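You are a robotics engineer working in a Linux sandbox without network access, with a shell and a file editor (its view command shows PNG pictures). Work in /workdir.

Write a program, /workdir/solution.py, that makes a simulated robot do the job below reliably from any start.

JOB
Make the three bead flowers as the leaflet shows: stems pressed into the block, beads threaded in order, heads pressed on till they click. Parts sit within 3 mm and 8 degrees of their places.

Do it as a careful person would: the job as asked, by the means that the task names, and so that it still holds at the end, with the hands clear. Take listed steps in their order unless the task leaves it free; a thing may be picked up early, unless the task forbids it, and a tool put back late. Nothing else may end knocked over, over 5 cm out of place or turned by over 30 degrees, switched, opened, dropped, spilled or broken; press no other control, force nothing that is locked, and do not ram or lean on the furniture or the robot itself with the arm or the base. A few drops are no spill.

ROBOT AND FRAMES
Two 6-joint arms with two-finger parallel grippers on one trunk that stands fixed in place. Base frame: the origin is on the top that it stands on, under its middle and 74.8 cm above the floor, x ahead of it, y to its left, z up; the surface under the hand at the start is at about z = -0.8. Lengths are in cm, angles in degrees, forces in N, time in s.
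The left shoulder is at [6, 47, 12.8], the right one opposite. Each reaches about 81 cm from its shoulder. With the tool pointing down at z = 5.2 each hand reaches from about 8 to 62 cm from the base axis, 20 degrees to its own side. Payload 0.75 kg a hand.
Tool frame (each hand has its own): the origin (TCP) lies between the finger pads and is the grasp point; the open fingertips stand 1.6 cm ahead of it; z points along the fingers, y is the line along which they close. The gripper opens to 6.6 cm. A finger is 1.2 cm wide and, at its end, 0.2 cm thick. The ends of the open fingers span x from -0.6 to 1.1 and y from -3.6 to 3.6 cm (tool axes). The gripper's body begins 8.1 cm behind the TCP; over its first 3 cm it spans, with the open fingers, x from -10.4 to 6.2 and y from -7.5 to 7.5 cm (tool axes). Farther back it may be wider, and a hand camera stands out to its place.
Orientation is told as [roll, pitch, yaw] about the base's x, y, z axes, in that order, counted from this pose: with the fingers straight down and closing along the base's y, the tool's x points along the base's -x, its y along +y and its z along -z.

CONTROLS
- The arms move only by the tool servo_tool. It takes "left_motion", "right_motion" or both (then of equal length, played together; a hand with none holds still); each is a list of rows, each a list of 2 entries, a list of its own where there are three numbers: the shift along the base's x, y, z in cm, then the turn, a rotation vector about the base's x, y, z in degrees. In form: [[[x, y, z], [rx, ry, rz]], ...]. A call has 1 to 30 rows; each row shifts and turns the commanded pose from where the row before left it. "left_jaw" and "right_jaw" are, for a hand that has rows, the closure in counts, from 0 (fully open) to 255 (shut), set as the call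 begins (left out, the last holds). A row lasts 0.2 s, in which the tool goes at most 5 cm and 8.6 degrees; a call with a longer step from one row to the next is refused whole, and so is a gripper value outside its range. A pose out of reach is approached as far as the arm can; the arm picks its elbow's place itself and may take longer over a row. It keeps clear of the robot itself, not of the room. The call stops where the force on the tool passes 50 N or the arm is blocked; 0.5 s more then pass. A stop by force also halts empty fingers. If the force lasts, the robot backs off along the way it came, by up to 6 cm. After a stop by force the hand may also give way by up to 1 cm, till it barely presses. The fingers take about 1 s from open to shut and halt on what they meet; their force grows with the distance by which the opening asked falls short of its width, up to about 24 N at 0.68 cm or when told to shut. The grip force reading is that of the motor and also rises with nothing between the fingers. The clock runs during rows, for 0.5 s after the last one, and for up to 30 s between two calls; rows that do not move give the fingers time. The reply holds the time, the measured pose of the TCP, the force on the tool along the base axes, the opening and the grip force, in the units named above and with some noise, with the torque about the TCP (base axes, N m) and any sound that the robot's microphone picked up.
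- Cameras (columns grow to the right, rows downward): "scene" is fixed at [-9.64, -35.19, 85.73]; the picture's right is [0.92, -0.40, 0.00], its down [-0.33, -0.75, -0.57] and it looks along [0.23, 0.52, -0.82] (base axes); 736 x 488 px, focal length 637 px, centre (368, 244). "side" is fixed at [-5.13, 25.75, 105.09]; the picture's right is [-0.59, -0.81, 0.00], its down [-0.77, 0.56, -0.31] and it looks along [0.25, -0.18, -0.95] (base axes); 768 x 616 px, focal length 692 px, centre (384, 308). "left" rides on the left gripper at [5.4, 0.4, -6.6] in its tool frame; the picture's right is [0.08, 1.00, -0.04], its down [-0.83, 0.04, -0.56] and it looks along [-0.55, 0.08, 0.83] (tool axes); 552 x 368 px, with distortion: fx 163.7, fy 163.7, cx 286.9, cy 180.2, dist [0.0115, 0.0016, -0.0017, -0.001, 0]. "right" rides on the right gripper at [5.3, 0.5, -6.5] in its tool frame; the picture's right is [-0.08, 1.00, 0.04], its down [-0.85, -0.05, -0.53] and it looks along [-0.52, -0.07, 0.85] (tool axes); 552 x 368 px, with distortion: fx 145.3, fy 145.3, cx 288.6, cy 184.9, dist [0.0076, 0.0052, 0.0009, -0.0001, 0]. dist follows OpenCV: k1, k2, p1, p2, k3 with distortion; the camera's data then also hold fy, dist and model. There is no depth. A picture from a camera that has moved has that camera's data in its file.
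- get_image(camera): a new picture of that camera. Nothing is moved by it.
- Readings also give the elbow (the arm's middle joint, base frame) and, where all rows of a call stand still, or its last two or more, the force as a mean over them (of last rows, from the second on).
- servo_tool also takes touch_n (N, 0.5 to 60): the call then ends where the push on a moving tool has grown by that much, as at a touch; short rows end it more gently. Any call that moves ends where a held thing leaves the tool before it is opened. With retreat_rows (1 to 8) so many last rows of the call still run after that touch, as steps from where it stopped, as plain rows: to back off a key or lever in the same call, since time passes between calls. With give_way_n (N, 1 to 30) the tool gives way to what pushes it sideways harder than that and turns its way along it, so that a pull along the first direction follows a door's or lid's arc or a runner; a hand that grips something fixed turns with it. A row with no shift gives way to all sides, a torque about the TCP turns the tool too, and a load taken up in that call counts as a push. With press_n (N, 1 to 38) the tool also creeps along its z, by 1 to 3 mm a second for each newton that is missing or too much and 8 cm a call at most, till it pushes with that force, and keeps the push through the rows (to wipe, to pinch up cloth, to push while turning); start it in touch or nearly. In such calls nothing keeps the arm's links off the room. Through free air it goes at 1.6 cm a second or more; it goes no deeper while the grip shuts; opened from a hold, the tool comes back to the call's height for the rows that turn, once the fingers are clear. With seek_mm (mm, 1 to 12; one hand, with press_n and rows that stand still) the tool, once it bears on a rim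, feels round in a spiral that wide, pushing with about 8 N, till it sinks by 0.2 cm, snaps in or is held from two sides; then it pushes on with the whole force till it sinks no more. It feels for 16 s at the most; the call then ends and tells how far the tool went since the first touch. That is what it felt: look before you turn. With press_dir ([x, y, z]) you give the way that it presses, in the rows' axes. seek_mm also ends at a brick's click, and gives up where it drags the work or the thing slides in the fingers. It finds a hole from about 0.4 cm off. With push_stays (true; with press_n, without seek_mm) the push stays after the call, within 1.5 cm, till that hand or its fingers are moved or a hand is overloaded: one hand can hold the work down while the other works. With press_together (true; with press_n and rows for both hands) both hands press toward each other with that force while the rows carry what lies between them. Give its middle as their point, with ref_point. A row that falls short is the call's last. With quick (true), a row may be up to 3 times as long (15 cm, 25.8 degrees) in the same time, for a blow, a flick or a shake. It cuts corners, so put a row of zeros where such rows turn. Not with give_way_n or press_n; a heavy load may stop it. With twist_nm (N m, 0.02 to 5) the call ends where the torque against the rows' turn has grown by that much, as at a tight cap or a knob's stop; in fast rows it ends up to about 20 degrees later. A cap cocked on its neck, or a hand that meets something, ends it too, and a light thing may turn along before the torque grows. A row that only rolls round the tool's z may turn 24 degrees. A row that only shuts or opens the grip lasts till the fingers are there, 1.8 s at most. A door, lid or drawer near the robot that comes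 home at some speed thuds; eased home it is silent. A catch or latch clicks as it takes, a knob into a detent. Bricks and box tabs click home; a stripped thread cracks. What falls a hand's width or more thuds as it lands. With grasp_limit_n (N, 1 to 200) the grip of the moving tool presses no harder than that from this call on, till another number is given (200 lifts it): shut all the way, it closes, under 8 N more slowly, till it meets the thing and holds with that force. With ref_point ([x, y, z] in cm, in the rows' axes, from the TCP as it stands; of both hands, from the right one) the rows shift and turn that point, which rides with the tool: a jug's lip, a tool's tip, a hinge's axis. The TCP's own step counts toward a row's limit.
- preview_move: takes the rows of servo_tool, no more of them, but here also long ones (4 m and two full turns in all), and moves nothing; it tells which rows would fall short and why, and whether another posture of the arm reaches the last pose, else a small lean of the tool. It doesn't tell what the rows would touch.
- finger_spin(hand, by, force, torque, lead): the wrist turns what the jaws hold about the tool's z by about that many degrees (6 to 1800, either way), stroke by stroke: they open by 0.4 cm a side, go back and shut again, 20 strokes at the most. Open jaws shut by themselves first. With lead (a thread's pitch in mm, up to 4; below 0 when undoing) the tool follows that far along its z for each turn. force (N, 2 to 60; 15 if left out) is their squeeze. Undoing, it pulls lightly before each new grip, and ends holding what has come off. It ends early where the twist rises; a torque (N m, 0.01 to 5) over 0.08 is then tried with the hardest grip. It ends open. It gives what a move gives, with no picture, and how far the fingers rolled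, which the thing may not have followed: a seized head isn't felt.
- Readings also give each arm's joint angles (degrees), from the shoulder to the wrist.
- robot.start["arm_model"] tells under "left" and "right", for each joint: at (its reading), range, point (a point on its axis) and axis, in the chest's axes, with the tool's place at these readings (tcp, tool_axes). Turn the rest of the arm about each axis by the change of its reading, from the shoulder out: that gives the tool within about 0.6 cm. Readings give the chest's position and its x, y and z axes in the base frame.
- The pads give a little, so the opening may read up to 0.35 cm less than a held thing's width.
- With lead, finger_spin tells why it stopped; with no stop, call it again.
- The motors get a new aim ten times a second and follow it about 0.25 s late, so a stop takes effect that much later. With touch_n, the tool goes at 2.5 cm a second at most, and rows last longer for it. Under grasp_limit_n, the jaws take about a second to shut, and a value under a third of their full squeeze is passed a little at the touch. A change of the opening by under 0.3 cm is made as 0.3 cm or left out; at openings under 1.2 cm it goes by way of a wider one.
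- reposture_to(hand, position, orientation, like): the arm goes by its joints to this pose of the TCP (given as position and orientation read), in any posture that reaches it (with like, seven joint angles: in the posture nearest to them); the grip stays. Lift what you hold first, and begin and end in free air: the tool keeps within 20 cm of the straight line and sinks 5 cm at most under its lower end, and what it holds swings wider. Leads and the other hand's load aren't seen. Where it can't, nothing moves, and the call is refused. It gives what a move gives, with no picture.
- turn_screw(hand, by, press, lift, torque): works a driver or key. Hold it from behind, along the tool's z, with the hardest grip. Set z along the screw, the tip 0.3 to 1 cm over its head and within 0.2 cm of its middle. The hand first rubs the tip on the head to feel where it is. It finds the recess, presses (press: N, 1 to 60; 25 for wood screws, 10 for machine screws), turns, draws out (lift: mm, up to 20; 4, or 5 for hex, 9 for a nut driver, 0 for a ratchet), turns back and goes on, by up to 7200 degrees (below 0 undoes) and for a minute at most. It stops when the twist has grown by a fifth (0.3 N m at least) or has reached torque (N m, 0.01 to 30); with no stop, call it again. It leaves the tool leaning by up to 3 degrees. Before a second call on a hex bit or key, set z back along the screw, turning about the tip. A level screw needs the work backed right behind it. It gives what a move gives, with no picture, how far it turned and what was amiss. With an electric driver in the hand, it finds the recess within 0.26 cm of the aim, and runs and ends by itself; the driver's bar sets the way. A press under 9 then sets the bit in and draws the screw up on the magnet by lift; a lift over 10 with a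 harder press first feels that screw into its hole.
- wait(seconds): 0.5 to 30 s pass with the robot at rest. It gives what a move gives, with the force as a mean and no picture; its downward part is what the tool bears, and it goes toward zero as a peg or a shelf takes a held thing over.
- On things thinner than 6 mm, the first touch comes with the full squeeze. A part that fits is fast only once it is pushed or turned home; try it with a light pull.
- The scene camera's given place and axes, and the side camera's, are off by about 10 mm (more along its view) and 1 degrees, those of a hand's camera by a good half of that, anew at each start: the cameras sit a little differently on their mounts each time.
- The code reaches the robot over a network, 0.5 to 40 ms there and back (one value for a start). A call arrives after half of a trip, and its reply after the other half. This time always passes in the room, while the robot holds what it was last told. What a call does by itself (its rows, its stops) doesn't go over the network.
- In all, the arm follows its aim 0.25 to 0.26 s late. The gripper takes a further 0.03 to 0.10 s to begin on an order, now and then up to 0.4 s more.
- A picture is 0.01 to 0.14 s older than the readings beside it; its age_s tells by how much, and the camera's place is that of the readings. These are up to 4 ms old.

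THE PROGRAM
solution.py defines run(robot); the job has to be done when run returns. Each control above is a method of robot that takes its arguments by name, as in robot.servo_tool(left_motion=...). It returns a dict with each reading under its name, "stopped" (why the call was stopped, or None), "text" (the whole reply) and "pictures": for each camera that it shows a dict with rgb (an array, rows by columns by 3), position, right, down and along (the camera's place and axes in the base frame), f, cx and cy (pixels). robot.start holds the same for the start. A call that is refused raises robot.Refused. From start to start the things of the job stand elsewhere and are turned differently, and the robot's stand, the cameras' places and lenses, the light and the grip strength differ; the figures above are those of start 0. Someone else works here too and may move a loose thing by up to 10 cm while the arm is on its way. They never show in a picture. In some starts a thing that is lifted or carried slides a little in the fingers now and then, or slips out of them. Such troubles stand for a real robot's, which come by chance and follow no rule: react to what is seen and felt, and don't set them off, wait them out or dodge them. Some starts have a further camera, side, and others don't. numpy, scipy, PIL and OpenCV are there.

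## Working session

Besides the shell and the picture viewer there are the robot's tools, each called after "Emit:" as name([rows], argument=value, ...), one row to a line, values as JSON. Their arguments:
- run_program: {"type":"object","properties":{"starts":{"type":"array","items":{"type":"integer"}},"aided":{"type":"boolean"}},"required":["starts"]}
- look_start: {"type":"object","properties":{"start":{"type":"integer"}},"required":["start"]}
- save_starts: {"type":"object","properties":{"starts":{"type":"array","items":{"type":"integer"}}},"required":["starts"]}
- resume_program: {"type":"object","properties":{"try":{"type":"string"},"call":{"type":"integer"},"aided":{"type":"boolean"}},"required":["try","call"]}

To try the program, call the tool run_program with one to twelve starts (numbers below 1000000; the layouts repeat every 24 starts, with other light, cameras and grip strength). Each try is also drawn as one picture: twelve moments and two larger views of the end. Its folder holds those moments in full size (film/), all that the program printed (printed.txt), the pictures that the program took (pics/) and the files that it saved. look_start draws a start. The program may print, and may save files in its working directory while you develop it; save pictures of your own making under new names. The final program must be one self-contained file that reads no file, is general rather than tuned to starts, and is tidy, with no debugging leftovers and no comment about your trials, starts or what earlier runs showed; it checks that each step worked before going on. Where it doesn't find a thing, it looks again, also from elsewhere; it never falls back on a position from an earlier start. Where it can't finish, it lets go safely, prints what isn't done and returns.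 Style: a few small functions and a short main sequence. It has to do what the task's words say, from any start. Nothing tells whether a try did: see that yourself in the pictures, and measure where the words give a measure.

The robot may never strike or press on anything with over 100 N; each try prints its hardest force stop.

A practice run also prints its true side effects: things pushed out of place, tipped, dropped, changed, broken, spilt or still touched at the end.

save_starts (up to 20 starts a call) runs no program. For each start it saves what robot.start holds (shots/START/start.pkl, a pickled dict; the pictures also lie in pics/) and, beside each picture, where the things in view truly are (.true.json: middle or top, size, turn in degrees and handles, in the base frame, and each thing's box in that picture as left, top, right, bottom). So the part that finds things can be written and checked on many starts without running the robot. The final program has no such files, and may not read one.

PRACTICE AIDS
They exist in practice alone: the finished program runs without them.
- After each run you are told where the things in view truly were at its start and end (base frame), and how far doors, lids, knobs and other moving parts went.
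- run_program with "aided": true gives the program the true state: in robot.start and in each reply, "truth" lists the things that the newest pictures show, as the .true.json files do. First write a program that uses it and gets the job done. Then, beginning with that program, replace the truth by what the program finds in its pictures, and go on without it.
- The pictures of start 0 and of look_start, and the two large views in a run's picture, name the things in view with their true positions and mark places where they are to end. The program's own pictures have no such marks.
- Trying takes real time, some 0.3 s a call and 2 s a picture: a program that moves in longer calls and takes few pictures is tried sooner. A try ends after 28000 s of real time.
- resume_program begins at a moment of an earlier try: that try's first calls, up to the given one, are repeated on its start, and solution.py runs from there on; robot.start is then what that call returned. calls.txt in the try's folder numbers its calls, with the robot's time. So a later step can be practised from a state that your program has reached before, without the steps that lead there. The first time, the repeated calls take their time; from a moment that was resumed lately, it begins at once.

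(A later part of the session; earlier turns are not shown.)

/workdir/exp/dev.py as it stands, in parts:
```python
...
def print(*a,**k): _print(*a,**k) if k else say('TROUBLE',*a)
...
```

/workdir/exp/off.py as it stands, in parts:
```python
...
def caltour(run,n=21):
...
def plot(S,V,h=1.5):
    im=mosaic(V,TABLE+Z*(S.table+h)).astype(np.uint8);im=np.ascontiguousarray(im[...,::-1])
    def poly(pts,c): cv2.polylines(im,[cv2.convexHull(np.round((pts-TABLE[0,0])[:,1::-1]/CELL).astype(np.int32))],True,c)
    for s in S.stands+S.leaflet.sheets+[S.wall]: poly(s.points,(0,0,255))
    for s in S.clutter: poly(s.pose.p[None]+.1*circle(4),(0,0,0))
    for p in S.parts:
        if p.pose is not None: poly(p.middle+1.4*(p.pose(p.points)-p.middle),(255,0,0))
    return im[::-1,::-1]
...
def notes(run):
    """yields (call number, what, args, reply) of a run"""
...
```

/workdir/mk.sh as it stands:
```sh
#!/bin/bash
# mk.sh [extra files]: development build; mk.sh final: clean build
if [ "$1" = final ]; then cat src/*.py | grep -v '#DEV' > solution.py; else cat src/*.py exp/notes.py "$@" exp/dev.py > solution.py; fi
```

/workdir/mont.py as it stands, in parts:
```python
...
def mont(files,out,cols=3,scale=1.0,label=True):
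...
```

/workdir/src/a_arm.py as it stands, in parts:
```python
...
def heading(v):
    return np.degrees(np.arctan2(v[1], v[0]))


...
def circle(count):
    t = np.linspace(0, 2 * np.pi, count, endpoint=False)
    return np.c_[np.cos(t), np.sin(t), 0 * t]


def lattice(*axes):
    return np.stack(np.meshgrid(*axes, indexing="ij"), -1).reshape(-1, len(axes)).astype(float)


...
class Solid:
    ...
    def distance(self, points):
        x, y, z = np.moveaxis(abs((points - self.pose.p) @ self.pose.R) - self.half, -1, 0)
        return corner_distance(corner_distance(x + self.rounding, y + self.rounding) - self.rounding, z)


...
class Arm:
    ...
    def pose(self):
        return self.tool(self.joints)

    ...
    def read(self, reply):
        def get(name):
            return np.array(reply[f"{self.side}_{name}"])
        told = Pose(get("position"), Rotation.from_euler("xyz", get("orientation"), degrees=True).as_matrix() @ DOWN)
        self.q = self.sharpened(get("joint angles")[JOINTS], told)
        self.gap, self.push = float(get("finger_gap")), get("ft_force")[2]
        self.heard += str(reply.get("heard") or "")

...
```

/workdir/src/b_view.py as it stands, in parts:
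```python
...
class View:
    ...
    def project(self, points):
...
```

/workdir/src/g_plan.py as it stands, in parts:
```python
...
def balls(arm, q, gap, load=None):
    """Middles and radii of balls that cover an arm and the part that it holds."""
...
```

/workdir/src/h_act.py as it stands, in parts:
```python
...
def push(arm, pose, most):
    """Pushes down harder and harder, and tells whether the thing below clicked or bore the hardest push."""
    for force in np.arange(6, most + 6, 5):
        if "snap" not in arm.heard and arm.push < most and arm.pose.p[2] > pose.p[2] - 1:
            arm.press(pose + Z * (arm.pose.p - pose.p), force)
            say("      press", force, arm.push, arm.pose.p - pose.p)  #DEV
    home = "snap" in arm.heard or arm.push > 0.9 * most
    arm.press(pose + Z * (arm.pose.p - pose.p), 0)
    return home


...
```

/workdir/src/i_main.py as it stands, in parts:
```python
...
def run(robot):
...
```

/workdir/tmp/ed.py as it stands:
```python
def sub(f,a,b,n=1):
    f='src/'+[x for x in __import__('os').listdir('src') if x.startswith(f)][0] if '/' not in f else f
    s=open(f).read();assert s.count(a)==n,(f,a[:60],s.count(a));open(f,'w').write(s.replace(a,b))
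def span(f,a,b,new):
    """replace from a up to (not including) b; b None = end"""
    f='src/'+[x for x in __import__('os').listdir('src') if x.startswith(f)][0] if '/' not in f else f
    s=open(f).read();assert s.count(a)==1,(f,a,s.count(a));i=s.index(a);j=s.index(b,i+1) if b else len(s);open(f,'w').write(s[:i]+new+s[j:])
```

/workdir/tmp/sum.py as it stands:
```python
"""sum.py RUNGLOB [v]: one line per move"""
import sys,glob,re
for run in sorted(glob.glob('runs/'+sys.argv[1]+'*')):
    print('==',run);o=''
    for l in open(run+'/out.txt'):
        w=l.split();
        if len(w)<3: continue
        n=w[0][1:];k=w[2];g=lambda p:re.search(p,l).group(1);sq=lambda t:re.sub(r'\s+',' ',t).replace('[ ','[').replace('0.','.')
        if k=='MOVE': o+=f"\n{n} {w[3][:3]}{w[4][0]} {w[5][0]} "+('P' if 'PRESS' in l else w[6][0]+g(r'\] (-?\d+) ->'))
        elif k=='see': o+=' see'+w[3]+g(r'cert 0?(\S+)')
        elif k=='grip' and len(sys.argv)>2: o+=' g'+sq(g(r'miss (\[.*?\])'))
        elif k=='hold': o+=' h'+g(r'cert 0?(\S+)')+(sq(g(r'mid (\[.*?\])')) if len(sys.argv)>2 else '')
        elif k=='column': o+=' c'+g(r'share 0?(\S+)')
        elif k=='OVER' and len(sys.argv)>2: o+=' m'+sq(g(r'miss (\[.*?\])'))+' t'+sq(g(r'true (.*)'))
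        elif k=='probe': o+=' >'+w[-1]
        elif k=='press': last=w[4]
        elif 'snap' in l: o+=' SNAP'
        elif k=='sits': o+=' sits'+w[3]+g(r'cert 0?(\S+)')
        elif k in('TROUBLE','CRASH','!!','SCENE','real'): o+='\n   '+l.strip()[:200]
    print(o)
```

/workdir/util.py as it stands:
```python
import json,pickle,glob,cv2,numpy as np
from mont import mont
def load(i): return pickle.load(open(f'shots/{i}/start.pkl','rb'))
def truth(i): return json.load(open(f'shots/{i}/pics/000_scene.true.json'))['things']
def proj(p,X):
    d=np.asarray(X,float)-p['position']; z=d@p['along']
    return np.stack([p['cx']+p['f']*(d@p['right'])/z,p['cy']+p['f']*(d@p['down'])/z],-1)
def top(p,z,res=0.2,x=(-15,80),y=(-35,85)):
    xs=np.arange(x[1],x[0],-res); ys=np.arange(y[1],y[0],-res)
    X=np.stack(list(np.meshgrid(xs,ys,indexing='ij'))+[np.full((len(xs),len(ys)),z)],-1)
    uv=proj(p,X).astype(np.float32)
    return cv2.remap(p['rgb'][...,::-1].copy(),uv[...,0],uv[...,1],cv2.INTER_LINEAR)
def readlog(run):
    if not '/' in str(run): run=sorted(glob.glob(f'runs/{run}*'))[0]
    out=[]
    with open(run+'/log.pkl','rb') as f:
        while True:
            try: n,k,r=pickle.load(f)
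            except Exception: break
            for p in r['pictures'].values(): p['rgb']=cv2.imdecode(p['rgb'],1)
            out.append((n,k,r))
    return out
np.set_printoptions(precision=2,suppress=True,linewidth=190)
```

View /workdir/runs/028_start75/film.png

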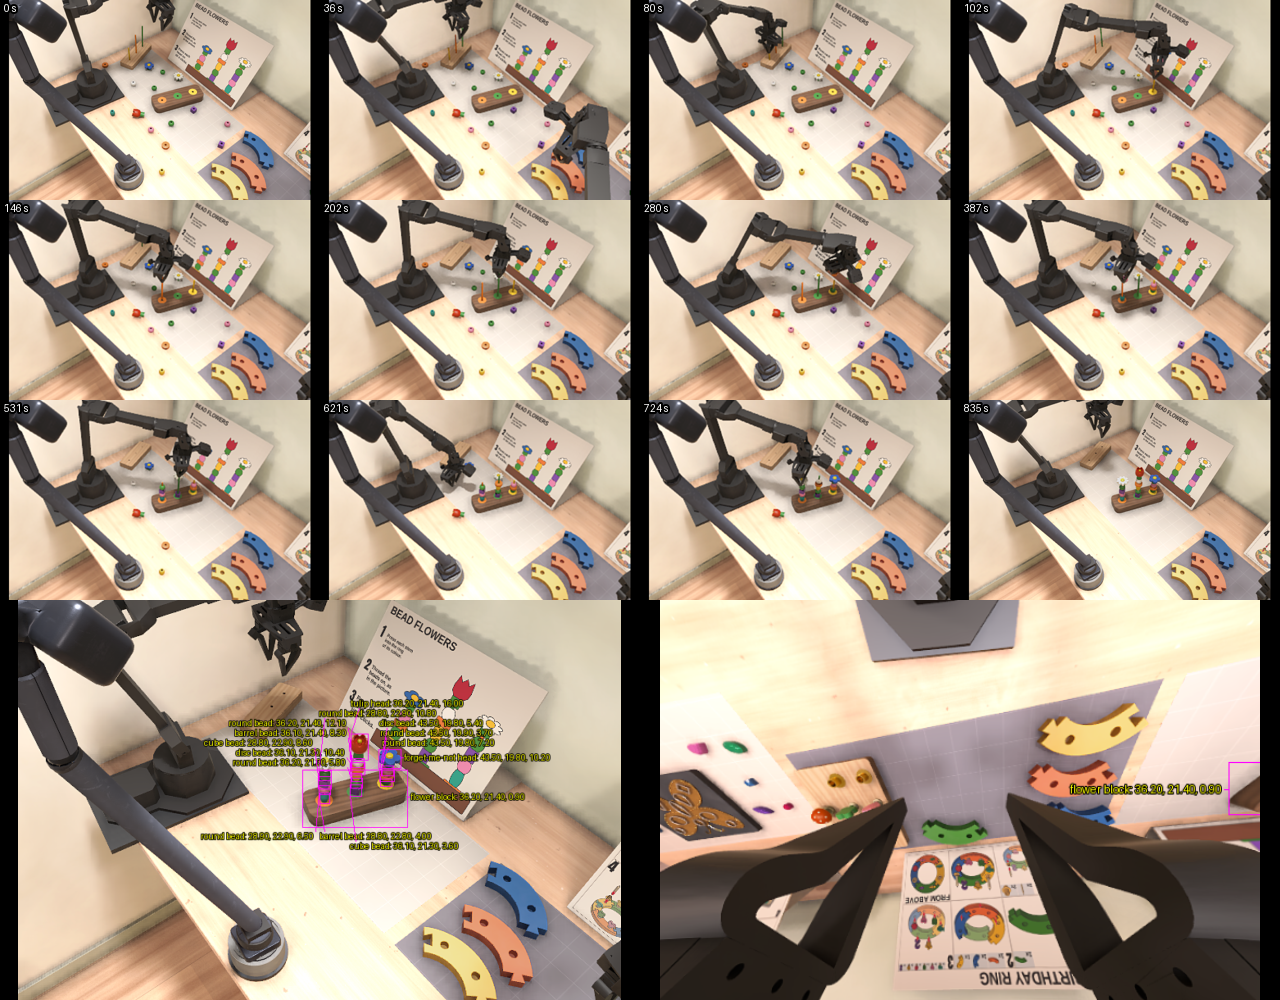

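```bash
cd /workdir && cp -r src tmp/src_028 && sed -n '/MOVE red head/,$p' runs/028_start75/out.txt | cut -c1-200; grep -A14 'MOVE blue head' runs/028_start81/out.txt | grep -v 'see\|grip\|column' | cut -c1-150
```

```text
[775 751s] MOVE red head left shift 10.68 [15.59 23.55  1.79] 30 -> [12.64 11.22  2.65] -48
[783 760s]    see 3 moved [ 0.11 -0.12  0.05] lean 78.11 cert 0.66 err [nan nan nan] None
[789 766s]    grip miss [-0.13 -0.03  0.12] gap 3.50 3.54 push 5.50 err [nan nan nan] None
[792 772s]    hold 1 mid [ 0.09  0.2  -0.01] turn [-0.  -0.1 -0. ] cert 0.34 err [nan nan nan] None
[797 776s]    put [-0.03 -0.    0.19] push 8.80 gap 3.50 err [nan nan nan] None ([36.2, 21.4, 0.9], 168.0, 0)
[799 779s] MOVE red head left mount 1.50 [12.51 11.76  3.14] 0 -> [35.85 21.41 17.79] -1
[806 785s]    see 3 moved [-0.11 -0.19  0.14] lean 1.03 cert 0.50 err [nan nan nan] None
[812 791s]    grip miss [ 0.12 -0.07 -0.05] gap 3.50 3.54 push 8.20 err [nan nan nan] None
[820 799s]    hold 3 mid [ 0.01 -0.06 -0.04] turn [0.6 2.6 0. ] cert 0.61 err [nan nan nan] None
[820 799s]    column [ 0.01  0.09 -0.17] lean [-0.3  0. ] share 0.59 [0.7 0.  0.1 0.  0.  0.5 1.  0.6] err [-0.49  0.26  0.07] 0
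[826 804s]    OVER (0, 0) col [-0.01 -0.01] miss [-0.04 -0.01  0.23] true None
[831 808s]       probe -0.21/-0 -0.51/-0 -0.79/0 -1.03/1 -1.07/9
[832 809s]       press 6 9.90 [-0.09  0.02  0.18]
[833 810s]       press 11 15.70 [-0.1   0.04  0.17]
[834 810s]       press 16 18.30 [-0.12  0.04  0.15]
[835 811s]    in [0.01 0.02 0.23] push 1.00 gap 3.50 err [nan nan nan] None ([36.2, 21.4, 0.9], 168.0, 0)
[837 814s] MOVE red head left shift 0.75 PRESS -> [35.94 21.53 20.57] 0
[844 820s]    column [0.   0.03 0.1 ] lean [-0.1  0. ] share 0.59 [0.8 0.  0.1 0.  0.  0.8 0.6 0.  0.7] err [-0.49  0.24  0.17] 0
[844 820s]    sits 3 moved [0.   0.   0.06] lean 0.16 cert 0.70 err [nan nan nan] None
[852 828s]       press 6 8.30 [-0.12 -0.04 -0.8 ]
[853 829s]       press 11 16.60 [-0.11 -0.06 -0.81]
[854 830s]       press 16 20.00 [-0.13 -0.07 -0.83]
[855 830s]       press 21 26.80 [-0.17 -0.06 -0.88]
[856 831s]    !! ['heard: snap']
[856 831s]       press 26 31.60 [-0.22 -0.06 -0.96]
[858 833s] TROUBLE The three flowers are made.
[859 835s] real time 1084.61 cpu 33.73
[649 610s] MOVE blue head left mount 1.54 [28.59 47.37  2.37] 0 -> [20.86 28.46 11.86] 0
[670 630s]    hold 3 mid [-0.05  0.03  0.09] turn [ 0.   0.3 -0.3] cert 0.88 err [-0.13 -0.15 -0.06] 1
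[676 634s]    OVER (0, 0) col [-0.02  0.01] miss [-0.05 -0.03  0.39] true [0.   0.   0.54]
[681 638s]       probe -0.02/-3 -0.31/-1 -0.63/-1 -0.91/-1 -1.27/-1
[682 639s]       press 6 7.50 [-0.06  0.01 -0.04]
[683 640s]    !! ['heard: snap']
[683 640s]       press 11 11.80 [-0.05 -0.03 -0.12]
[684 641s]    in [-0.03 -0.02 -0.11] push 0.30 gap 4.69 err [-0.08 -0.16 -0.  ] 0 ([18.6, 21.5, 1.0], -106.0, 0)
[686 643s] MOVE white head left mount 1.50 [40.86 11.77  2.34] 0 -> [16.51 13.86 15.32] 0
[707 663s]    hold 3 mid [-0.03  0.04  0.03] turn [0.1 0.9 0.5] cert 0.91 err [nan nan nan] None
```

```bash
cd /workdir && sed -i 's/arm.pose.p\[2\] > pose.p\[2\] - 1:/arm.pose.p[2] > pose.p[2] - 1.6:/' src/h_act.py && cat > tmp/sum2.py <<'EOF'
"""sum2.py RUN: only the unusual moves"""
import sys,subprocess,re
for l in subprocess.run(['python','tmp/sum.py']+sys.argv[1:],capture_output=True,text=True).stdout.split('\n'):
    low=[float(x) for x in re.findall(r'(?:see\d|h|c|sits\d)(\.\d\d)',l)]
    if l and (not l[0].isdigit() or l.count('>')>1 or min(low or [0])<.45 or ' r ' in l or (' P ' in l and 'SNAP' not in l) or re.search(r'see[12]',l)): print(l)
EOF
./mk.sh
```

```text
(no output)
```

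Emit:
run_program(starts=[84,85,86,87,88,89])

```text
start 84: the program ran to its end; ended at 1845 s after 1515 calls; force stops 3, the hardest at 67 N; side effects: none; picture: runs/029_start84/film.png
truly, at the start (base frame, cm): flower block middle [29.4, 23.2, 0.8], turned -97.0 degrees; round bead middle [32.6, 3.7, 0.2], turned 27.0 degrees; disc bead middle [38.0, 1.7, -0.3], turned 87.0 degrees; round bead middle [15.8, 0.5, 0.2], turned 30.0 degrees; cube bead middle [15.4, 10.4, 0.2], turned 0.0 degrees; round bead middle [24.9, 39.1, 0.2], turned 148.0 degrees; barrel bead middle [42.8, 21.9, 0.5], turned 86.0 degrees; disc bead middle [37.2, 37.3, -0.3], turned -170.0 degrees; round bead middle [45.1, 4.5, 0.2], turned 119.0 degrees; barrel bead middle [40.1, 19.2, 0.5], turned 46.0 degrees; round bead middle [31.4, 40.8, 0.2], turned 109.0 degrees; cube bead middle [28.3, 56.0, 0.2], turned -60.0 degrees; round bead middle [15.9, 24.5, 0.2], turned -17.0 degrees; short stem middle [41.7, 53.8, 4.5], turned 163.0 degrees; forget-me-not head middle [49.4, -7.1, 0.6], turned -40.0 degrees; long stem middle [53.4, 58.2, 7.0], turned -69.0 degrees
truly, at the end (base frame, cm): flower block middle [31.1, 30.4, 0.8], turned -92.0 degrees; round bead middle [31.4, 37.7, 3.6], turned 24.0 degrees; disc bead middle [38.0, 1.5, -0.3], turned 84.0 degrees; round bead middle [30.8, 23.0, 6.4], turned 72.0 degrees; cube bead middle [30.8, 23.0, 8.5], turned 56.0 degrees; round bead middle [24.9, 39.1, 0.2], turned 148.0 degrees; barrel bead middle [42.8, 21.9, 0.5], turned 86.0 degrees; disc bead middle [31.4, 37.7, 5.3], turned 114.0 degrees; round bead middle [45.1, 4.5, 0.2], turned 119.0 degrees; barrel bead middle [30.8, 23.0, 3.9], turned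 -51.0 degrees; round bead middle [31.4, 37.7, 7.1], turned 108.0 degrees; cube bead middle [28.3, 56.0, 0.2], turned -60.0 degrees; round bead middle [37.5, 4.3, 0.3], turned -57.0 degrees; short stem middle [31.4, 37.8, 5.0], turned 116.0 degrees; forget-me-not head middle [49.4, -7.1, 0.6], turned -40.0 degrees; long stem middle [31.1, 30.4, 7.4], turned 164.0 degrees

start 85: the program ran to its end; ended at 1522 s after 1336 calls; force stops 0; side effects: none; picture: runs/029_start85/film.png
truly, at the start (base frame, cm): flower block middle [21.4, 24.1, 0.6], turned 174.0 degrees; round bead middle [19.2, 42.9, 0.1], turned -39.0 degrees; disc bead middle [42.5, 15.6, -0.4], turned -68.0 degrees; round bead middle [36.9, 34.9, 0.1], turned 109.0 degrees; cube bead middle [14.8, -0.7, 0.0], turned 121.0 degrees; round bead middle [21.2, 9.1, 0.1], turned 67.0 degrees; barrel bead middle [28.5, 9.5, 0.3], turned -89.0 degrees; disc bead middle [19.2, 35.5, -0.4], turned 165.0 degrees; round bead middle [20.7, 5.2, 0.1], turned 19.0 degrees; barrel bead middle [22.9, 52.6, 0.3], turned 165.0 degrees; round bead middle [24.2, 40.6, 0.1], turned 57.0 degrees; cube bead middle [23.0, -6.0, 0.0], turned 49.0 degrees; round bead middle [35.5, 5.6, 0.1], turned -65.0 degrees; short stem middle [40.0, 49.2, 4.1], turned -99.0 degrees; forget-me-not head middle [27.7, 32.2, 0.5], turned -92.0 degrees; long stem middle [45.4, 50.9, 6.4], turned -72.0 degrees
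truly, at the end (base frame, cm): flower block middle [21.4, 24.1, 0.6], turned 174.0 degrees; round bead middle [28.2, 23.4, 3.2], turned -79.0 degrees; disc bead middle [28.2, 23.5, 4.8], turned 30.0 degrees; round bead middle [28.2, 23.4, 6.4], turned 110.0 degrees; cube bead middle [21.3, 24.2, 3.2], turned 126.0 degrees; round bead middle [14.5, 24.9, 9.8], turned 82.0 degrees; barrel bead middle [21.3, 24.1, 7.5], turned -75.0 degrees; disc bead middle [21.3, 24.1, 9.4], turned 103.0 degrees; round bead middle [8.7, 34.4, 0.1], turned -147.0 degrees; barrel bead middle [14.5, 24.8, 3.5], turned 85.0 degrees; round bead middle [14.5, 24.9, 5.8], turned 46.0 degrees; cube bead middle [14.5, 24.9, 7.8], turned 22.0 degrees; round bead middle [21.4, 24.2, 5.2], turned -51.0 degrees; short stem middle [28.2, 23.5, 4.5], turned -146.0 degrees; forget-me-not head middle [27.7, 32.2, 0.5], turned -92.0 degrees; long stem middle [21.4, 24.1, 6.8], turned -134.0 degrees

start 86: the program ran to its end; ended at 873 s after 900 calls; force stops 0; side effects: none; picture: runs/029_start86/film.png
truly, at the start (base frame, cm): flower block middle [32.9, 12.5, 1.1], turned -93.0 degrees; round bead middle [53.3, 56.2, 0.6], turned 54.0 degrees; disc bead middle [21.2, 13.5, 0.1], turned -142.0 degrees; round bead middle [9.9, -7.2, 0.6], turned -121.0 degrees; cube bead middle [42.3, 4.3, 0.5], turned 42.0 degrees; round bead middle [18.6, 50.2, 0.6], turned 73.0 degrees; barrel bead middle [21.1, 25.3, 0.8], turned 53.0 degrees; disc bead middle [40.3, 16.8, 0.1], turned 24.0 degrees; round bead middle [13.1, -13.0, 0.6], turned 66.0 degrees; barrel bead middle [52.6, -17.4, 0.8], turned 37.0 degrees; round bead middle [50.4, 40.8, 0.6], turned -47.0 degrees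; cube bead middle [23.2, 1.5, 0.5], turned -28.0 degrees; round bead middle [43.1, -13.9, 0.6], turned -140.0 degrees; short stem middle [29.4, 40.8, 4.6], turned -111.0 degrees; forget-me-not head middle [41.5, 9.8, 1.0], turned 7.0 degrees; long stem middle [40.9, 40.3, 6.8], turned -92.0 degrees
truly, at the end (base frame, cm): flower block middle [32.9, 12.5, 1.1], turned -93.0 degrees; round bead middle [32.5, 5.6, 10.3], turned -50.0 degrees; disc bead middle [32.9, 12.6, 9.8], turned -140.0 degrees; round bead middle [32.6, 5.7, 6.3], turned -101.0 degrees; cube bead middle [32.9, 12.6, 3.7], turned 32.0 degrees; round bead middle [33.3, 19.3, 3.7], turned 71.0 degrees; barrel bead middle [32.9, 12.6, 8.0], turned 55.0 degrees; disc bead middle [33.3, 19.4, 5.3], turned -57.0 degrees; round bead middle [32.8, 12.6, 11.4], turned 106.0 degrees; barrel bead middle [32.4, 5.7, 4.0], turned 69.0 degrees; round bead middle [33.3, 19.4, 6.9], turned -46.0 degrees; cube bead middle [32.6, 5.7, 8.3], turned 29.0 degrees; round bead middle [32.9, 12.6, 5.7], turned -112.0 degrees; short stem middle [33.3, 19.4, 5.0], turned -153.0 degrees; forget-me-not head middle [33.3, 19.4, 9.7], turned -77.0 degrees; long stem middle [32.9, 12.5, 7.2], turned -133.0 degrees

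start 87: the program ran to its end; ended at 1065 s after 763 calls; force stops 0; side effects: none; picture: runs/029_start87/film.png
truly, at the start (base frame, cm): flower block middle [27.4, 7.5, 0.8], turned -114.0 degrees; round bead middle [34.6, -5.7, 0.3], turned -65.0 degrees; disc bead middle [25.2, 27.4, -0.2], turned -106.0 degrees; round bead middle [19.8, -14.2, 0.3], turned 25.0 degrees; cube bead middle [35.2, 23.9, 0.2], turned 4.0 degrees; round bead middle [41.6, -0.7, 0.3], turned 29.0 degrees; barrel bead middle [14.9, 29.0, 0.5], turned 90.0 degrees; disc bead middle [41.4, 13.3, -0.2], turned 76.0 degrees; round bead middle [43.8, 20.2, 0.3], turned -93.0 degrees; barrel bead middle [29.9, 40.9, 0.5], turned -24.0 degrees; round bead middle [17.2, 18.5, 0.3], turned -104.0 degrees; cube bead middle [36.0, 55.4, 0.2], turned 29.0 degrees; round bead middle [36.3, 4.3, 0.3], turned -37.0 degrees; short stem middle [44.4, 46.8, 4.4], turned 31.0 degrees; forget-me-not head middle [35.4, 31.5, 0.7], turned -50.0 degrees; long stem middle [55.1, 40.5, 6.8], turned -120.0 degrees
truly, at the end (base frame, cm): flower block middle [27.3, 7.4, 0.8], turned -114.0 degrees; round bead middle [34.6, -5.7, 0.3], turned -65.0 degrees; disc bead middle [25.2, 27.4, -0.2], turned -106.0 degrees; round bead middle [19.8, -14.2, 0.3], turned 25.0 degrees; cube bead middle [35.2, 23.9, 0.2], turned 4.0 degrees; round bead middle [41.6, -0.7, 0.3], turned 29.0 degrees; barrel bead middle [14.9, 29.0, 0.5], turned 90.0 degrees; disc bead middle [41.4, 13.3, -0.2], turned 76.0 degrees; round bead middle [43.8, 20.2, 0.3], turned -93.0 degrees; barrel bead middle [29.9, 40.9, 0.5], turned -24.0 degrees; round bead middle [17.2, 18.5, 0.3], turned -104.0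 degrees; cube bead middle [36.0, 55.4, 0.2], turned 29.0 degrees; round bead middle [36.5, 4.3, 0.3], turned -36.0 degrees; short stem middle [30.2, 14.0, 4.8], turned -10.0 degrees; forget-me-not head middle [35.4, 31.5, 0.7], turned -50.0 degrees; long stem middle [34.6, 2.8, -0.5], turned 179.0 degrees

start 88: the program ran to its end; ended at 729 s after 785 calls; force stops 0; side effects: none; picture: runs/029_start88/film.png
truly, at the start (base frame, cm): flower block middle [32.7, 27.2, 0.8], turned -93.0 degrees; round bead middle [29.2, 4.9, 0.2], turned 74.0 degrees; disc bead middle [41.8, 23.1, -0.2], turned -103.0 degrees; round bead middle [12.4, 23.9, 0.2], turned 12.0 degrees; cube bead middle [20.2, -0.1, 0.2], turned 63.0 degrees; round bead middle [39.7, 8.8, 0.2], turned -139.0 degrees; barrel bead middle [23.3, 11.5, 0.5], turned 86.0 degrees; disc bead middle [36.9, 47.2, -0.2], turned 46.0 degrees; round bead middle [44.4, 18.7, 0.2], turned 71.0 degrees; barrel bead middle [23.9, 17.6, 0.5], turned 109.0 degrees; round bead middle [42.2, 37.1, 0.2], turned -90.0 degrees; cube bead middle [30.6, -3.6, 0.2], turned 99.0 degrees; round bead middle [22.3, 22.3, 0.2], turned 151.0 degrees; short stem middle [22.1, 59.8, 4.6], turned 115.0 degrees; forget-me-not head middle [24.2, 51.1, 0.7], turned 11.0 degrees; long stem middle [34.4, 56.8, 7.1], turned -103.0 degrees
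truly, at the end (base frame, cm): flower block middle [32.7, 27.2, 0.8], turned -93.0 degrees; round bead middle [32.2, 19.6, 10.9], turned 93.0 degrees; disc bead middle [33.1, 34.7, 5.5], turned -117.0 degrees; round bead middle [32.3, 19.7, 6.5], turned 35.0 degrees; cube bead middle [32.3, 19.6, 8.7], turned 132.0 degrees; round bead middle [33.1, 34.6, 3.7], turned -170.0 degrees; barrel bead middle [32.7, 27.2, 8.4], turned 120.0 degrees; disc bead middle [32.6, 27.2, 10.4], turned -56.0 degrees; round bead middle [32.7, 27.2, 12.2], turned 69.0 degrees; barrel bead middle [32.3, 19.6, 4.0], turned 101.0 degrees; round bead middle [33.0, 34.8, 7.2], turned -144.0 degrees; cube bead middle [32.6, 27.2, 3.6], turned 145.0 degrees; round bead middle [32.7, 27.2, 5.8], turned 131.0 degrees; short stem middle [33.1, 34.7, 5.1], turned 75.0 degrees; forget-me-not head middle [33.1, 34.7, 10.2], turned -117.0 degrees; long stem middle [32.7, 27.2, 7.6], turned -159.0 degrees

start 89: the program ran to its end; ended at 824 s after 834 calls; force stops 0; side effects: none; picture: runs/029_start89/film.png
truly, at the start (base frame, cm): flower block middle [34.3, 22.7, 1.1], turned 89.0 degrees; round bead middle [23.6, 30.9, 0.6], turned 108.0 degrees; disc bead middle [31.3, -6.3, 0.1], turned 61.0 degrees; round bead middle [26.7, 20.7, 0.6], turned -96.0 degrees; cube bead middle [43.2, 2.3, 0.5], turned -94.0 degrees; round bead middle [38.9, 2.0, 0.6], turned 124.0 degrees; barrel bead middle [27.6, 3.7, 0.8], turned 132.0 degrees; disc bead middle [41.6, 45.7, 0.1], turned -83.0 degrees; round bead middle [15.2, -4.1, 0.6], turned 177.0 degrees; barrel bead middle [19.9, 33.2, 0.8], turned -157.0 degrees; round bead middle [26.0, 43.7, 0.6], turned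 56.0 degrees; cube bead middle [19.5, 17.3, 0.5], turned 2.0 degrees; round bead middle [27.3, 49.4, 0.6], turned 138.0 degrees; short stem middle [38.5, 55.8, 4.8], turned -123.0 degrees; forget-me-not head middle [31.3, 64.4, 1.0], turned 85.0 degrees; long stem middle [44.9, 56.1, 7.2], turned -86.0 degrees
truly, at the end (base frame, cm): flower block middle [34.3, 22.7, 1.1], turned 90.0 degrees; round bead middle [34.3, 22.6, 6.0], turned -172.0 degrees; disc bead middle [34.3, 22.7, 10.4], turned 77.0 degrees; round bead middle [34.3, 29.9, 6.6], turned -103.0 degrees; cube bead middle [34.3, 22.6, 3.8], turned -42.0 degrees; round bead middle [34.4, 29.9, 10.8], turned 111.0 degrees; barrel bead middle [34.3, 22.7, 8.4], turned 154.0 degrees; disc bead middle [34.3, 15.4, 5.6], turned -150.0 degrees; round bead middle [34.3, 22.7, 12.1], turned -153.0 degrees; barrel bead middle [34.4, 30.0, 4.2], turned 169.0 degrees; round bead middle [34.3, 15.4, 7.3], turned 36.0 degrees; cube bead middle [34.4, 30.0, 8.7], turned 56.0 degrees; round bead middle [34.2, 15.4, 3.9], turned 29.0 degrees; short stem middle [34.3, 15.4, 5.2], turned 153.0 degrees; forget-me-not head middle [34.3, 15.4, 10.2], turned 155.0 degrees; long stem middle [34.3, 22.7, 7.6], turned -147.0 degrees
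```

```bash
cd /workdir && python tmp/sum2.py 029 | cut -c1-220 | head -120
```

```text
== runs/029_start84
   [46 53s] SCENE scale 1.06 table -1.28 missing [] lying ['red head'] [0, 0, 0]
154 gres l m0
   [159 174s]    !! ['stopped: stopped in row 1 (left hand): the force on the tool passed its limit at 67 N (the readings are from after the stop); the commanded pose is now the measured one', 'stopped i
   [159 174s] TROUBLE Trouble with the green stem: stopped in row 1 (left hand): the force on the tool passed its limit at 67 N (the readings are from after the stop); the commanded pose is now the measu
   [205 230s] SCENE scale 1.06 table -1.28 missing [] lying ['red head'] [1, 0, 1]
205 gres l m0
   [208 243s]    !! ['stopped: stopped in row 2 (left hand): the force on the tool passed its limit at 50 N (the readings are from after the stop); the commanded pose is now the measured one', 'stopped i
   [208 243s] TROUBLE Trouble with the green stem: stopped in row 2 (left hand): the force on the tool passed its limit at 50 N (the readings are from after the stop); the commanded pose is now the measu
   [252 295s] SCENE scale 1.06 table -1.28 missing ['purple bead'] lying ['red head'] [1, 0, 1]
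252 gres l m0
   [255 311s]    !! ['stopped: stopped in row 2 (left hand): the force on the tool passed its limit at 67 N (the readings are from after the stop); the commanded pose is now the measured one', 'stopped i
   [255 311s] TROUBLE Trouble with the green stem: stopped in row 2 (left hand): the force on the tool passed its limit at 67 N (the readings are from after the stop); the commanded pose is now the measu
   [301 365s] SCENE scale 1.06 table -1.28 missing [] lying ['red head'] [1, 0, 1]
468 teab l m0 see3.73 h.44 c.75 >-1.23/0 sits1.02
505 teab l P c.63 sits3.15
   [512 572s] TROUBLE Trouble with the teal bead: the teal bead is not on its flower
   [558 629s] SCENE scale 1.06 table -1.28 missing ['teal bead'] lying ['red head'] [4, 1, 1]
   [558 629s] TROUBLE Trouble with the teal bead: the teal bead is not in sight
   [603 694s] SCENE scale 1.06 table -1.28 missing [] lying ['red head'] [4, 1, 1]
603 teab l m-20 see3.37 h.13 c.13
   [626 728s] TROUBLE Trouble with the teal bead: the block is no longer where it was
   [671 784s] SCENE scale 1.06 table -1.28 missing ['teal bead', 'purple bead'] lying ['red head'] [4, 1, 1]
671 teab l m0 h.71 c.18
   [679 801s] TROUBLE Trouble with the teal bead: the block is no longer where it was
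   [724 856s] SCENE scale 1.06 table -1.28 missing ['teal bead'] lying ['red head'] [4, 1, 1]
724 teab l m0 h.67 c.45 >-1.18/-0 sits1.31
747 teab l P c.69 sits3.48
826 greb l m0 see3.83 h.12 c.54 >-0.97/5 sits1.00
863 greb l P c.38
   [870 999s] TROUBLE Trouble with the green bead: the block is no longer where it was
   [916 1056s] SCENE scale 1.06 table -1.28 missing [] lying ['red head'] [4, 1, 5]
916 greb l P c.04
   [924 1069s] TROUBLE Trouble with the green bead: the block is no longer where it was
   [970 1126s] SCENE scale 1.06 table -1.28 missing [] lying ['red head'] [4, 1, 5]
970 greb l P c.03
   [978 1139s] TROUBLE Trouble with the green bead: the block is no longer where it was
   [1024 1196s] SCENE scale 1.06 table -1.28 missing [] lying ['red head'] [4, 1, 5]
1024 greb l P c.05
   [1032 1209s] TROUBLE Trouble with the green bead: the block is no longer where it was
   [1078 1267s] SCENE scale 1.06 table -1.28 missing [] lying ['red head'] [4, 1, 5]
1078 greb l P c.04
   [1086 1280s] TROUBLE Trouble with the green bead: the block is no longer where it was
   [1132 1335s] SCENE scale 1.06 table -1.28 missing [] lying ['red head'] [4, 1, 5]
1132 greb l P c.06
   [1140 1350s] TROUBLE Trouble with the green bead: the block is no longer where it was
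   [1186 1412s] SCENE scale 1.06 table -1.28 missing [] lying ['red head'] [4, 1, 5]
1186 greb l P c.06
   [1194 1426s] TROUBLE Trouble with the green bead: the block is no longer where it was
   [1238 1482s] SCENE scale 1.06 table -1.28 missing [] lying ['red head'] [4, 1, 5]
1238 greb l P c.04
   [1246 1496s] TROUBLE Trouble with the green bead: the block is no longer where it was
   [1290 1550s] SCENE scale 1.06 table -1.28 missing [] lying ['red head'] [4, 1, 5]
1290 greb l P c.05
   [1298 1565s] TROUBLE Trouble with the green bead: the block is no longer where it was
   [1344 1620s] SCENE scale 1.06 table -1.28 missing [] lying ['red head'] [4, 1, 5]
1344 greb l P c.05
   [1352 1634s] TROUBLE Trouble with the green bead: the block is no longer where it was
   [1398 1691s] SCENE scale 1.06 table -1.28 missing [] lying ['red head'] [4, 1, 5]
1398 greb l P c.05
   [1406 1704s] TROUBLE Trouble with the green bead: the block is no longer where it was
   [1452 1760s] SCENE scale 1.06 table -1.28 missing [] lying ['red head'] [4, 1, 5]
1452 greb l P c.05
   [1460 1774s] TROUBLE Trouble with the green bead: the block is no longer where it was
   [1506 1830s] SCENE scale 1.06 table -1.28 missing [] lying ['red head'] [4, 1, 5]
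1506 greb l P c.05
   [1514 1843s] TROUBLE Trouble with the green bead: the block is no longer where it was
   [1514 1843s] TROUBLE Stopped: the green bead could not be mounted. Not mounted: blue head, purple bead, green bead, yellow bead, orange bead, white bead, red head, green bead, white head.
   [1515 1845s] real time 1949.41 cpu 199.96
== runs/029_start85
   [46 55s] TROUBLE Looking again: not all stems were found
   [90 115s] SCENE scale 0.99 table -0.99 missing [] lying ['red head'] [0, 0, 0]
651 whib l m0 see3.53 h.47 c.60 >-0.43/6 h.47 c.59 >-0.39/8 h.47 c.61 >-0.33/7 h.47 c.60 >-0.34/7 h.46 c.61 >-0.21/6 h.46 c.60 >-0.22/7 h.46 c.60 >-1.14/4
   [785 746s]    !! ['heard: thud'] sits1.05
787 whib l P c.42 sits3.00
   [794 753s] TROUBLE Trouble with the white bead: the white bead is not on its flower
   [840 811s] SCENE scale 0.99 table -0.99 missing ['white bead'] lying ['red head'] [4, 5, 5]
   [840 811s] TROUBLE Trouble with the white bead: the white bead is not in sight
   [885 876s] SCENE scale 0.99 table -0.99 missing ['white bead'] lying ['red head'] [4, 5, 5]
   [885 876s] TROUBLE Trouble with the white bead: the white bead is not in sight
   [932 941s] SCENE scale 0.99 table -0.99 missing ['white bead'] lying ['red head'] [4, 5, 5]
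   [932 941s] TROUBLE Trouble with the white bead: the white bead is not in sight
   [977 1006s] SCENE scale 0.99 table -0.99 missing ['white bead'] lying ['red head'] [4, 5, 5]
   [977 1006s] TROUBLE Trouble with the white bead: the white bead is not in sight
   [1024 1069s] SCENE scale 0.99 table -0.99 missing ['white bead'] lying ['red head'] [4, 5, 5]
   [1024 1069s] TROUBLE Trouble with the white bead: the white bead is not in sight
   [1065 1129s] SCENE scale 0.99 table -0.99 missing ['white bead'] lying ['red head'] [4, 5, 5]
   [1065 1129s] TROUBLE Trouble with the white bead: the white bead is not in sight
   [1110 1192s] SCENE scale 0.99 table -0.99 missing ['white bead'] lying ['red head'] [4, 5, 5]
   [1110 1192s] TROUBLE Trouble with the white bead: the white bead is not in sight
   [1155 1257s] SCENE scale 0.99 table -0.99 missing ['white bead'] lying ['red head'] [4, 5, 5]
   [1155 1257s] TROUBLE Trouble with the white bead: the white bead is not in sight
   [1198 1318s] SCENE scale 0.99 table -0.99 missing ['white bead'] lying ['red head'] [4, 5, 5]
   [1198 1318s] TROUBLE Trouble with the white bead: the white bead is not in sight
   [1243 1383s] SCENE scale 0.99 table -0.99 missing ['white bead'] lying ['red head'] [4, 5, 5]
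   [1243 1383s] TROUBLE Trouble with the white bead: the white bead is not in sight
   [1288 1446s] SCENE scale 0.99 table -0.99 missing ['white bead'] lying ['red head'] [4, 5, 5]
   [1288 1446s] TROUBLE Trouble with the white bead: the white bead is not in sight
   [1335 1511s] SCENE scale 0.99 table -0.99 missing ['white bead'] lying ['red head'] [4, 5, 5]
   [1335 1511s] TROUBLE Trouble with the white bead: the white bead is not in sight
   [1335 1511s] TROUBLE Stopped: the white bead could not be mounted. Not mounted: blue head, white bead, red head, white head.
   [1336 1522s] real time 1644.35 cpu 160.86
== runs/029_start86
   [46 54s] SCENE scale 0.98 table -0.26 missing [] lying ['red head'] [0, 0, 0]
100 oras l m0 see3.85 h.96 c.86 >-0.08/6 h.96 c.88 >-0.02/7 h.96 c.87 >-1.12/2
312 pinb l m10 see3.03
   [319 304s] TROUBLE Trouble with the pink bead: the pink bead is no longer where it was
   [361 356s] SCENE scale 0.98 table -0.26 missing [] lying ['red head'] [3, 1, 1]
399 teab r m20 see3.62 h.69 c.96 >-1.17/-1 sits1.63
587 greb r s0 see3.89 h.66
836 redh l s30 see3.72 h.36
   [899 871s] TROUBLE The three flowers are made.
   [900 873s] real time 922.59 cpu 43.30
== runs/029_start87
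   [46 52s] SCENE scale 1.02 table -0.25 missing ['orange bead'] lying ['red head'] [0, 0, 0]
101 oras l m0 see3.81 h.94 c.95 >-0.30/11 h.92 c.96 >-1.33/0
209 gres l P c.44 sits3.21
   [216 225s] TROUBLE Trouble with the green stem: the green stem is not on its flower
   [262 283s] SCENE scale 1.02 table -0.25 missing ['orange bead', 'green bead'] lying ['red head'] [1, 0, 1]
262 gres r m20 see3.21
```

```bash
cd /workdir && cat > tmp/sum2.py <<'EOF'
"""sum2.py RUN: only the unusual moves"""
import sys,subprocess,re
n=0
for l in subprocess.run(['python','tmp/sum.py']+sys.argv[1:2],capture_output=True,text=True).stdout.split('\n'):
    low=[float(x) for x in re.findall(r'(?:see\d|h|c|sits\d)(\.\d\d)',l)]
    if l[:2]=='==': n=0
    if l and (not l[0].isdigit() or l.count('>')>1 or min(low or [0])<(.3 if 'redh' in l else .42) or (' P ' in l and 'SNAP' not in l) or re.search(r'see[12]',l)):
        n+=1
        l=re.sub(r'scale \S+ table \S+ |missing \[\] |lying \[.red head.\] |TROUBLE (Trouble with the )?|(?<=\d) \d+s(?=\])','',l)
        if n<int((sys.argv[2:] or [16])[0]) or 'Stopped' in l or 'made' in l: print(l[:190])
EOF
python tmp/sum2.py '029_start8[789]'; grep -A9 '^\[154' runs/029_start84/out.txt | cut -c1-420 | head -4;  sed -n '/MOVE green stem/,/SCENE/p' runs/029_start87/out.txt | head -16 | cut -c1-200
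```

```text
== runs/029_start87
   [46] SCENE missing ['orange bead'] [0, 0, 0]
101 oras l m0 see3.81 h.94 c.95 >-0.30/11 h.92 c.96 >-1.33/0
209 gres l P c.44 sits3.21
   [216] green stem: the green stem is not on its flower
   [262] SCENE missing ['orange bead', 'green bead'] [1, 0, 1]
262 gres r m20 see3.21
   [269] green stem: the green stem is no longer where it was
   [312] SCENE missing ['green stem', 'orange bead', 'red head'] lying [] [1, 0, 1]
   [312] green stem: the green stem is not in sight
   [357] SCENE missing ['green stem', 'red head'] lying [] [1, 0, 1]
   [357] green stem: the green stem is not in sight
   [400] SCENE missing ['green stem', 'orange bead', 'red head'] lying [] [1, 0, 1]
   [400] green stem: the green stem is not in sight
   [445] SCENE missing ['green stem'] [1, 0, 1]
   [762] Stopped: the green stem could not be mounted. Not mounted: green bead, orange bead, pink bead, blue head, green stem, purple bead, green bead, yellow bead, orange bead, white bead,
== runs/029_start88
   [46] SCENE [0, 0, 0]
   [784] The three flowers are made.
   [785] real time 827.17 cpu 32.00
== runs/029_start89
   [46] SCENE [0, 0, 0]
   [833] The three flowers are made.
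   [834] real time 932.95 cpu 40.48
[154 167s] MOVE green stem left mount 1.55 [53.49 58.28 12.32] 0 -> [29.68 22.78 13.  ] 1
[159 174s]    !! ['stopped: stopped in row 1 (left hand): the force on the tool passed its limit at 67 N (the readings are from after the stop); the commanded pose is now the measured one', 'stopped in row 1 (left hand): the force on the tool passed its limit at 67 N (the readings are from after the stop); the commanded pose is now the measured one']
[159 174s] TROUBLE Trouble with the green stem: stopped in row 1 (left hand): the force on the tool passed its limit at 67 N (the readings are from after the stop); the commanded pose is now the measured one
[205 230s]    green stem [[52.83, 57.87, 0.9, 0.57], [29.18, 21.22, 0.11, 0.3]]
[174 187s] MOVE green stem left mount 1.71 [55.25 40.04 12.54] 0 -> [27.2   6.96 13.55] 2
[181 194s]    see 3 moved [-0.45  0.28  0.03] lean 1.16 cert 0.53 err [nan nan nan] None
[187 200s]    grip miss [-0.04  0.03  0.05] gap 0.49 0.62 push 0.80 err [nan nan nan] None
[195 208s]    hold 3 mid [-0.11 -0.07 -0.04] turn [-0.2 -2.3  0. ] cert 0.86 err [nan nan nan] None
[195 208s]    column [-0.04 -0.06  0.06] lean [-0.  -0.1] share 0.68 [0.6 1. ] err
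[201 212s]    OVER (0, 0) col [ 0.01 -0.01] miss [0.06 0.03 0.35] true None
[206 216s]       probe -0.01/0 -0.37/2 -0.68/0 -0.98/1 -1.19/5
[207 217s]    in [ 0.2  -0.35  1.07] push 16.00 gap 0.49 err [nan nan nan] None
[209 220s] MOVE green stem left shift 0.75 PRESS -> [27.14  6.87 16.85] 0
[216 225s]    column [-0.01  0.01  0.04] lean [-0. -0.] share 0.44 [0.6 1.  0.1] err [nan nan nan] None
[216 225s]    sits 3 moved [-0.11  0.19 -0.05] lean 0.08 cert 0.21 err [nan nan nan] None
[216 225s] TROUBLE Trouble with the green stem: the green stem is not on its flower
[262 283s]    green stem [[33.98, -5.45, 0.41, 0.45], [25.91, 8.58, 0.25, 0.31], [34.17, -0.26, 0.42, 0.3], [33.68, 3.25, 0.13, 0.27], [33.69, 5.35, 0.22, 0.26]]
[262 283s]    blue head [[35.19, 31.17, 0.94, 0.5]]
[262 283s]    red head [[48.61, 34.35, 0.29, 0.23], [48.56, 34.97, 0.67, 0.17], [33.56, 19.75, 0.01, 0.15], [16.54, 14.02, 0.03, 0.14], [19.34, 16.74, 0.1, 0.11]]
[262 283s]    white head [[15.19, -14.27, 0.13, 0.36], [13.11, -16.26, 0.13, 0.35], [13.15, -1.39, 0.73, 0.34], [21.37, -17.32, 0.15, 0.23], [24.23, -16.32, 0.13, 0.22]]
```

View /workdir/runs/029_start84/film.png

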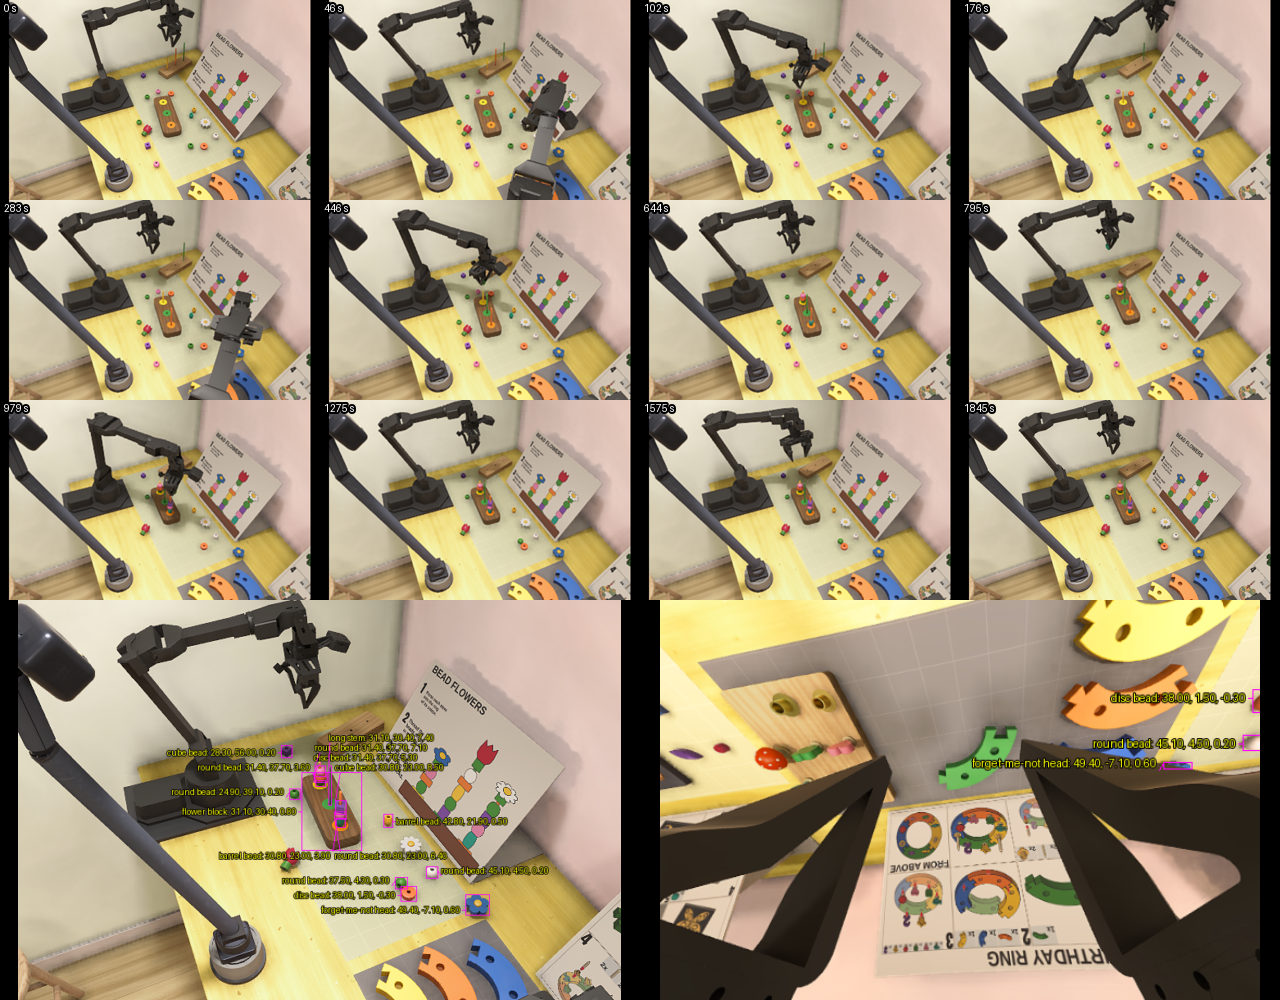

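```bash
cd /workdir && export OMP_NUM_THREADS=1 OPENBLAS_NUM_THREADS=1 && cat > tmp/a.py <<'EOF'
exec(open('exp/off.py').read())
ims=[]
for n,w,get,L in notes('029_start84'):
    if w=='scene' and n==46: B=get()[0];S=B.scene;a=B.arms[0]
    if w=='move' and 150<n<310: m=get()[2];print(n,'yaw',round(heading(-m.grasp.R[:,0])),m.grasp.p.round(1))
    if n>310: break
for i in (156,157,158,159,207,208,254,255):
    r=L[i][2]
    if 'left_position' in r:
        a.read(r);m,rr=balls(a,a.joints,a.gap);d=S.wall.distance(m)-rr;e=S.leaflet.sheets[0].distance(m)-rr
        print(i,a.pose.p.round(1),r['left_ft_force'],'wall %.1f #%d sheet %.1f'%(d.min(),d.argmin(),e.min()),m[d.argmin()].round(0),[l for l in r['text'].split('\n') if 'lean' in l or 'touch' in l])
print(S.wall.pose([-20,0,0]),heading(S.wall.pose.R[:,0]))
A,V,T,P=caltour('runs/029_start84')
ims=[cv2.resize(plot(S,V,0),None,fx=1.12,fy=1.12)]
for v in V[1:2]:
    im=v.rgb[...,::-1].copy()
    for p in v.project(S.wall.pose(lattice([-20],np.arange(-80,0,2),[S.table]))): cv2.circle(im,tuple(int(x) for x in p),2,(0,0,255),-1)
    ims.append(im)
mont(ims,'tmp/a.png',2)
EOF
python tmp/a.py; grep -h '\] wall' runs/029*/out.txt
```

```text
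154 yaw 15 [53.5 58.3 12.3]
205 yaw -15 [53.3 57.9 12.4]
252 yaw 0 [53.5 58.2 12.4]
301 yaw 45 [53.4 58.4 12.3]
156 [53.5 58.4 18.1] [-7.7, -1.4, -2.2] wall 3.9 #17 sheet 9.3 [54. 64. 27.] []
157 [56.1 55.4 17.2] [-8.1, -1.6, -3.2] wall 7.1 #17 sheet 5.2 [57. 61. 26.] []
159 [57.6 55.6 17.6] [-1.8, -0.6, 2.0] wall 6.9 #17 sheet 4.9 [58. 62. 26.] []
207 [52.8 58.1 18.3] [-6.6, -1.8, -2.3] wall 4.5 #22 sheet 8.9 [54. 64. 27.] []
208 [57.7 59.4 17.7] [3.8, 0.9, 4.9] wall 3.5 #22 sheet 8.6 [59. 65. 26.] []
254 [53.2 58.4 18.4] [-7.2, -1.6, -2.8] wall 4.1 #22 sheet 9.9 [52. 64. 27.] []
255 [57.2 60.6 17.9] [0.6, 0.0, 0.5] wall 2.1 #22 sheet 9.5 [57. 66. 26.] []
[-4.12 67.17  0.  ] 93.50986034211056
[46 53s] wall 59.55 66.30 1.0372648
[90 115s] wall 51.49 61.99 0.48865417
[46 54s] wall 57.38 60.88 0.76225746
[46 52s] wall 62.70 68.20 0.81581867
[46 52s] wall 64.38 72.38 0.8361013
[46 54s] wall 66.16 67.16 0.5977902
```

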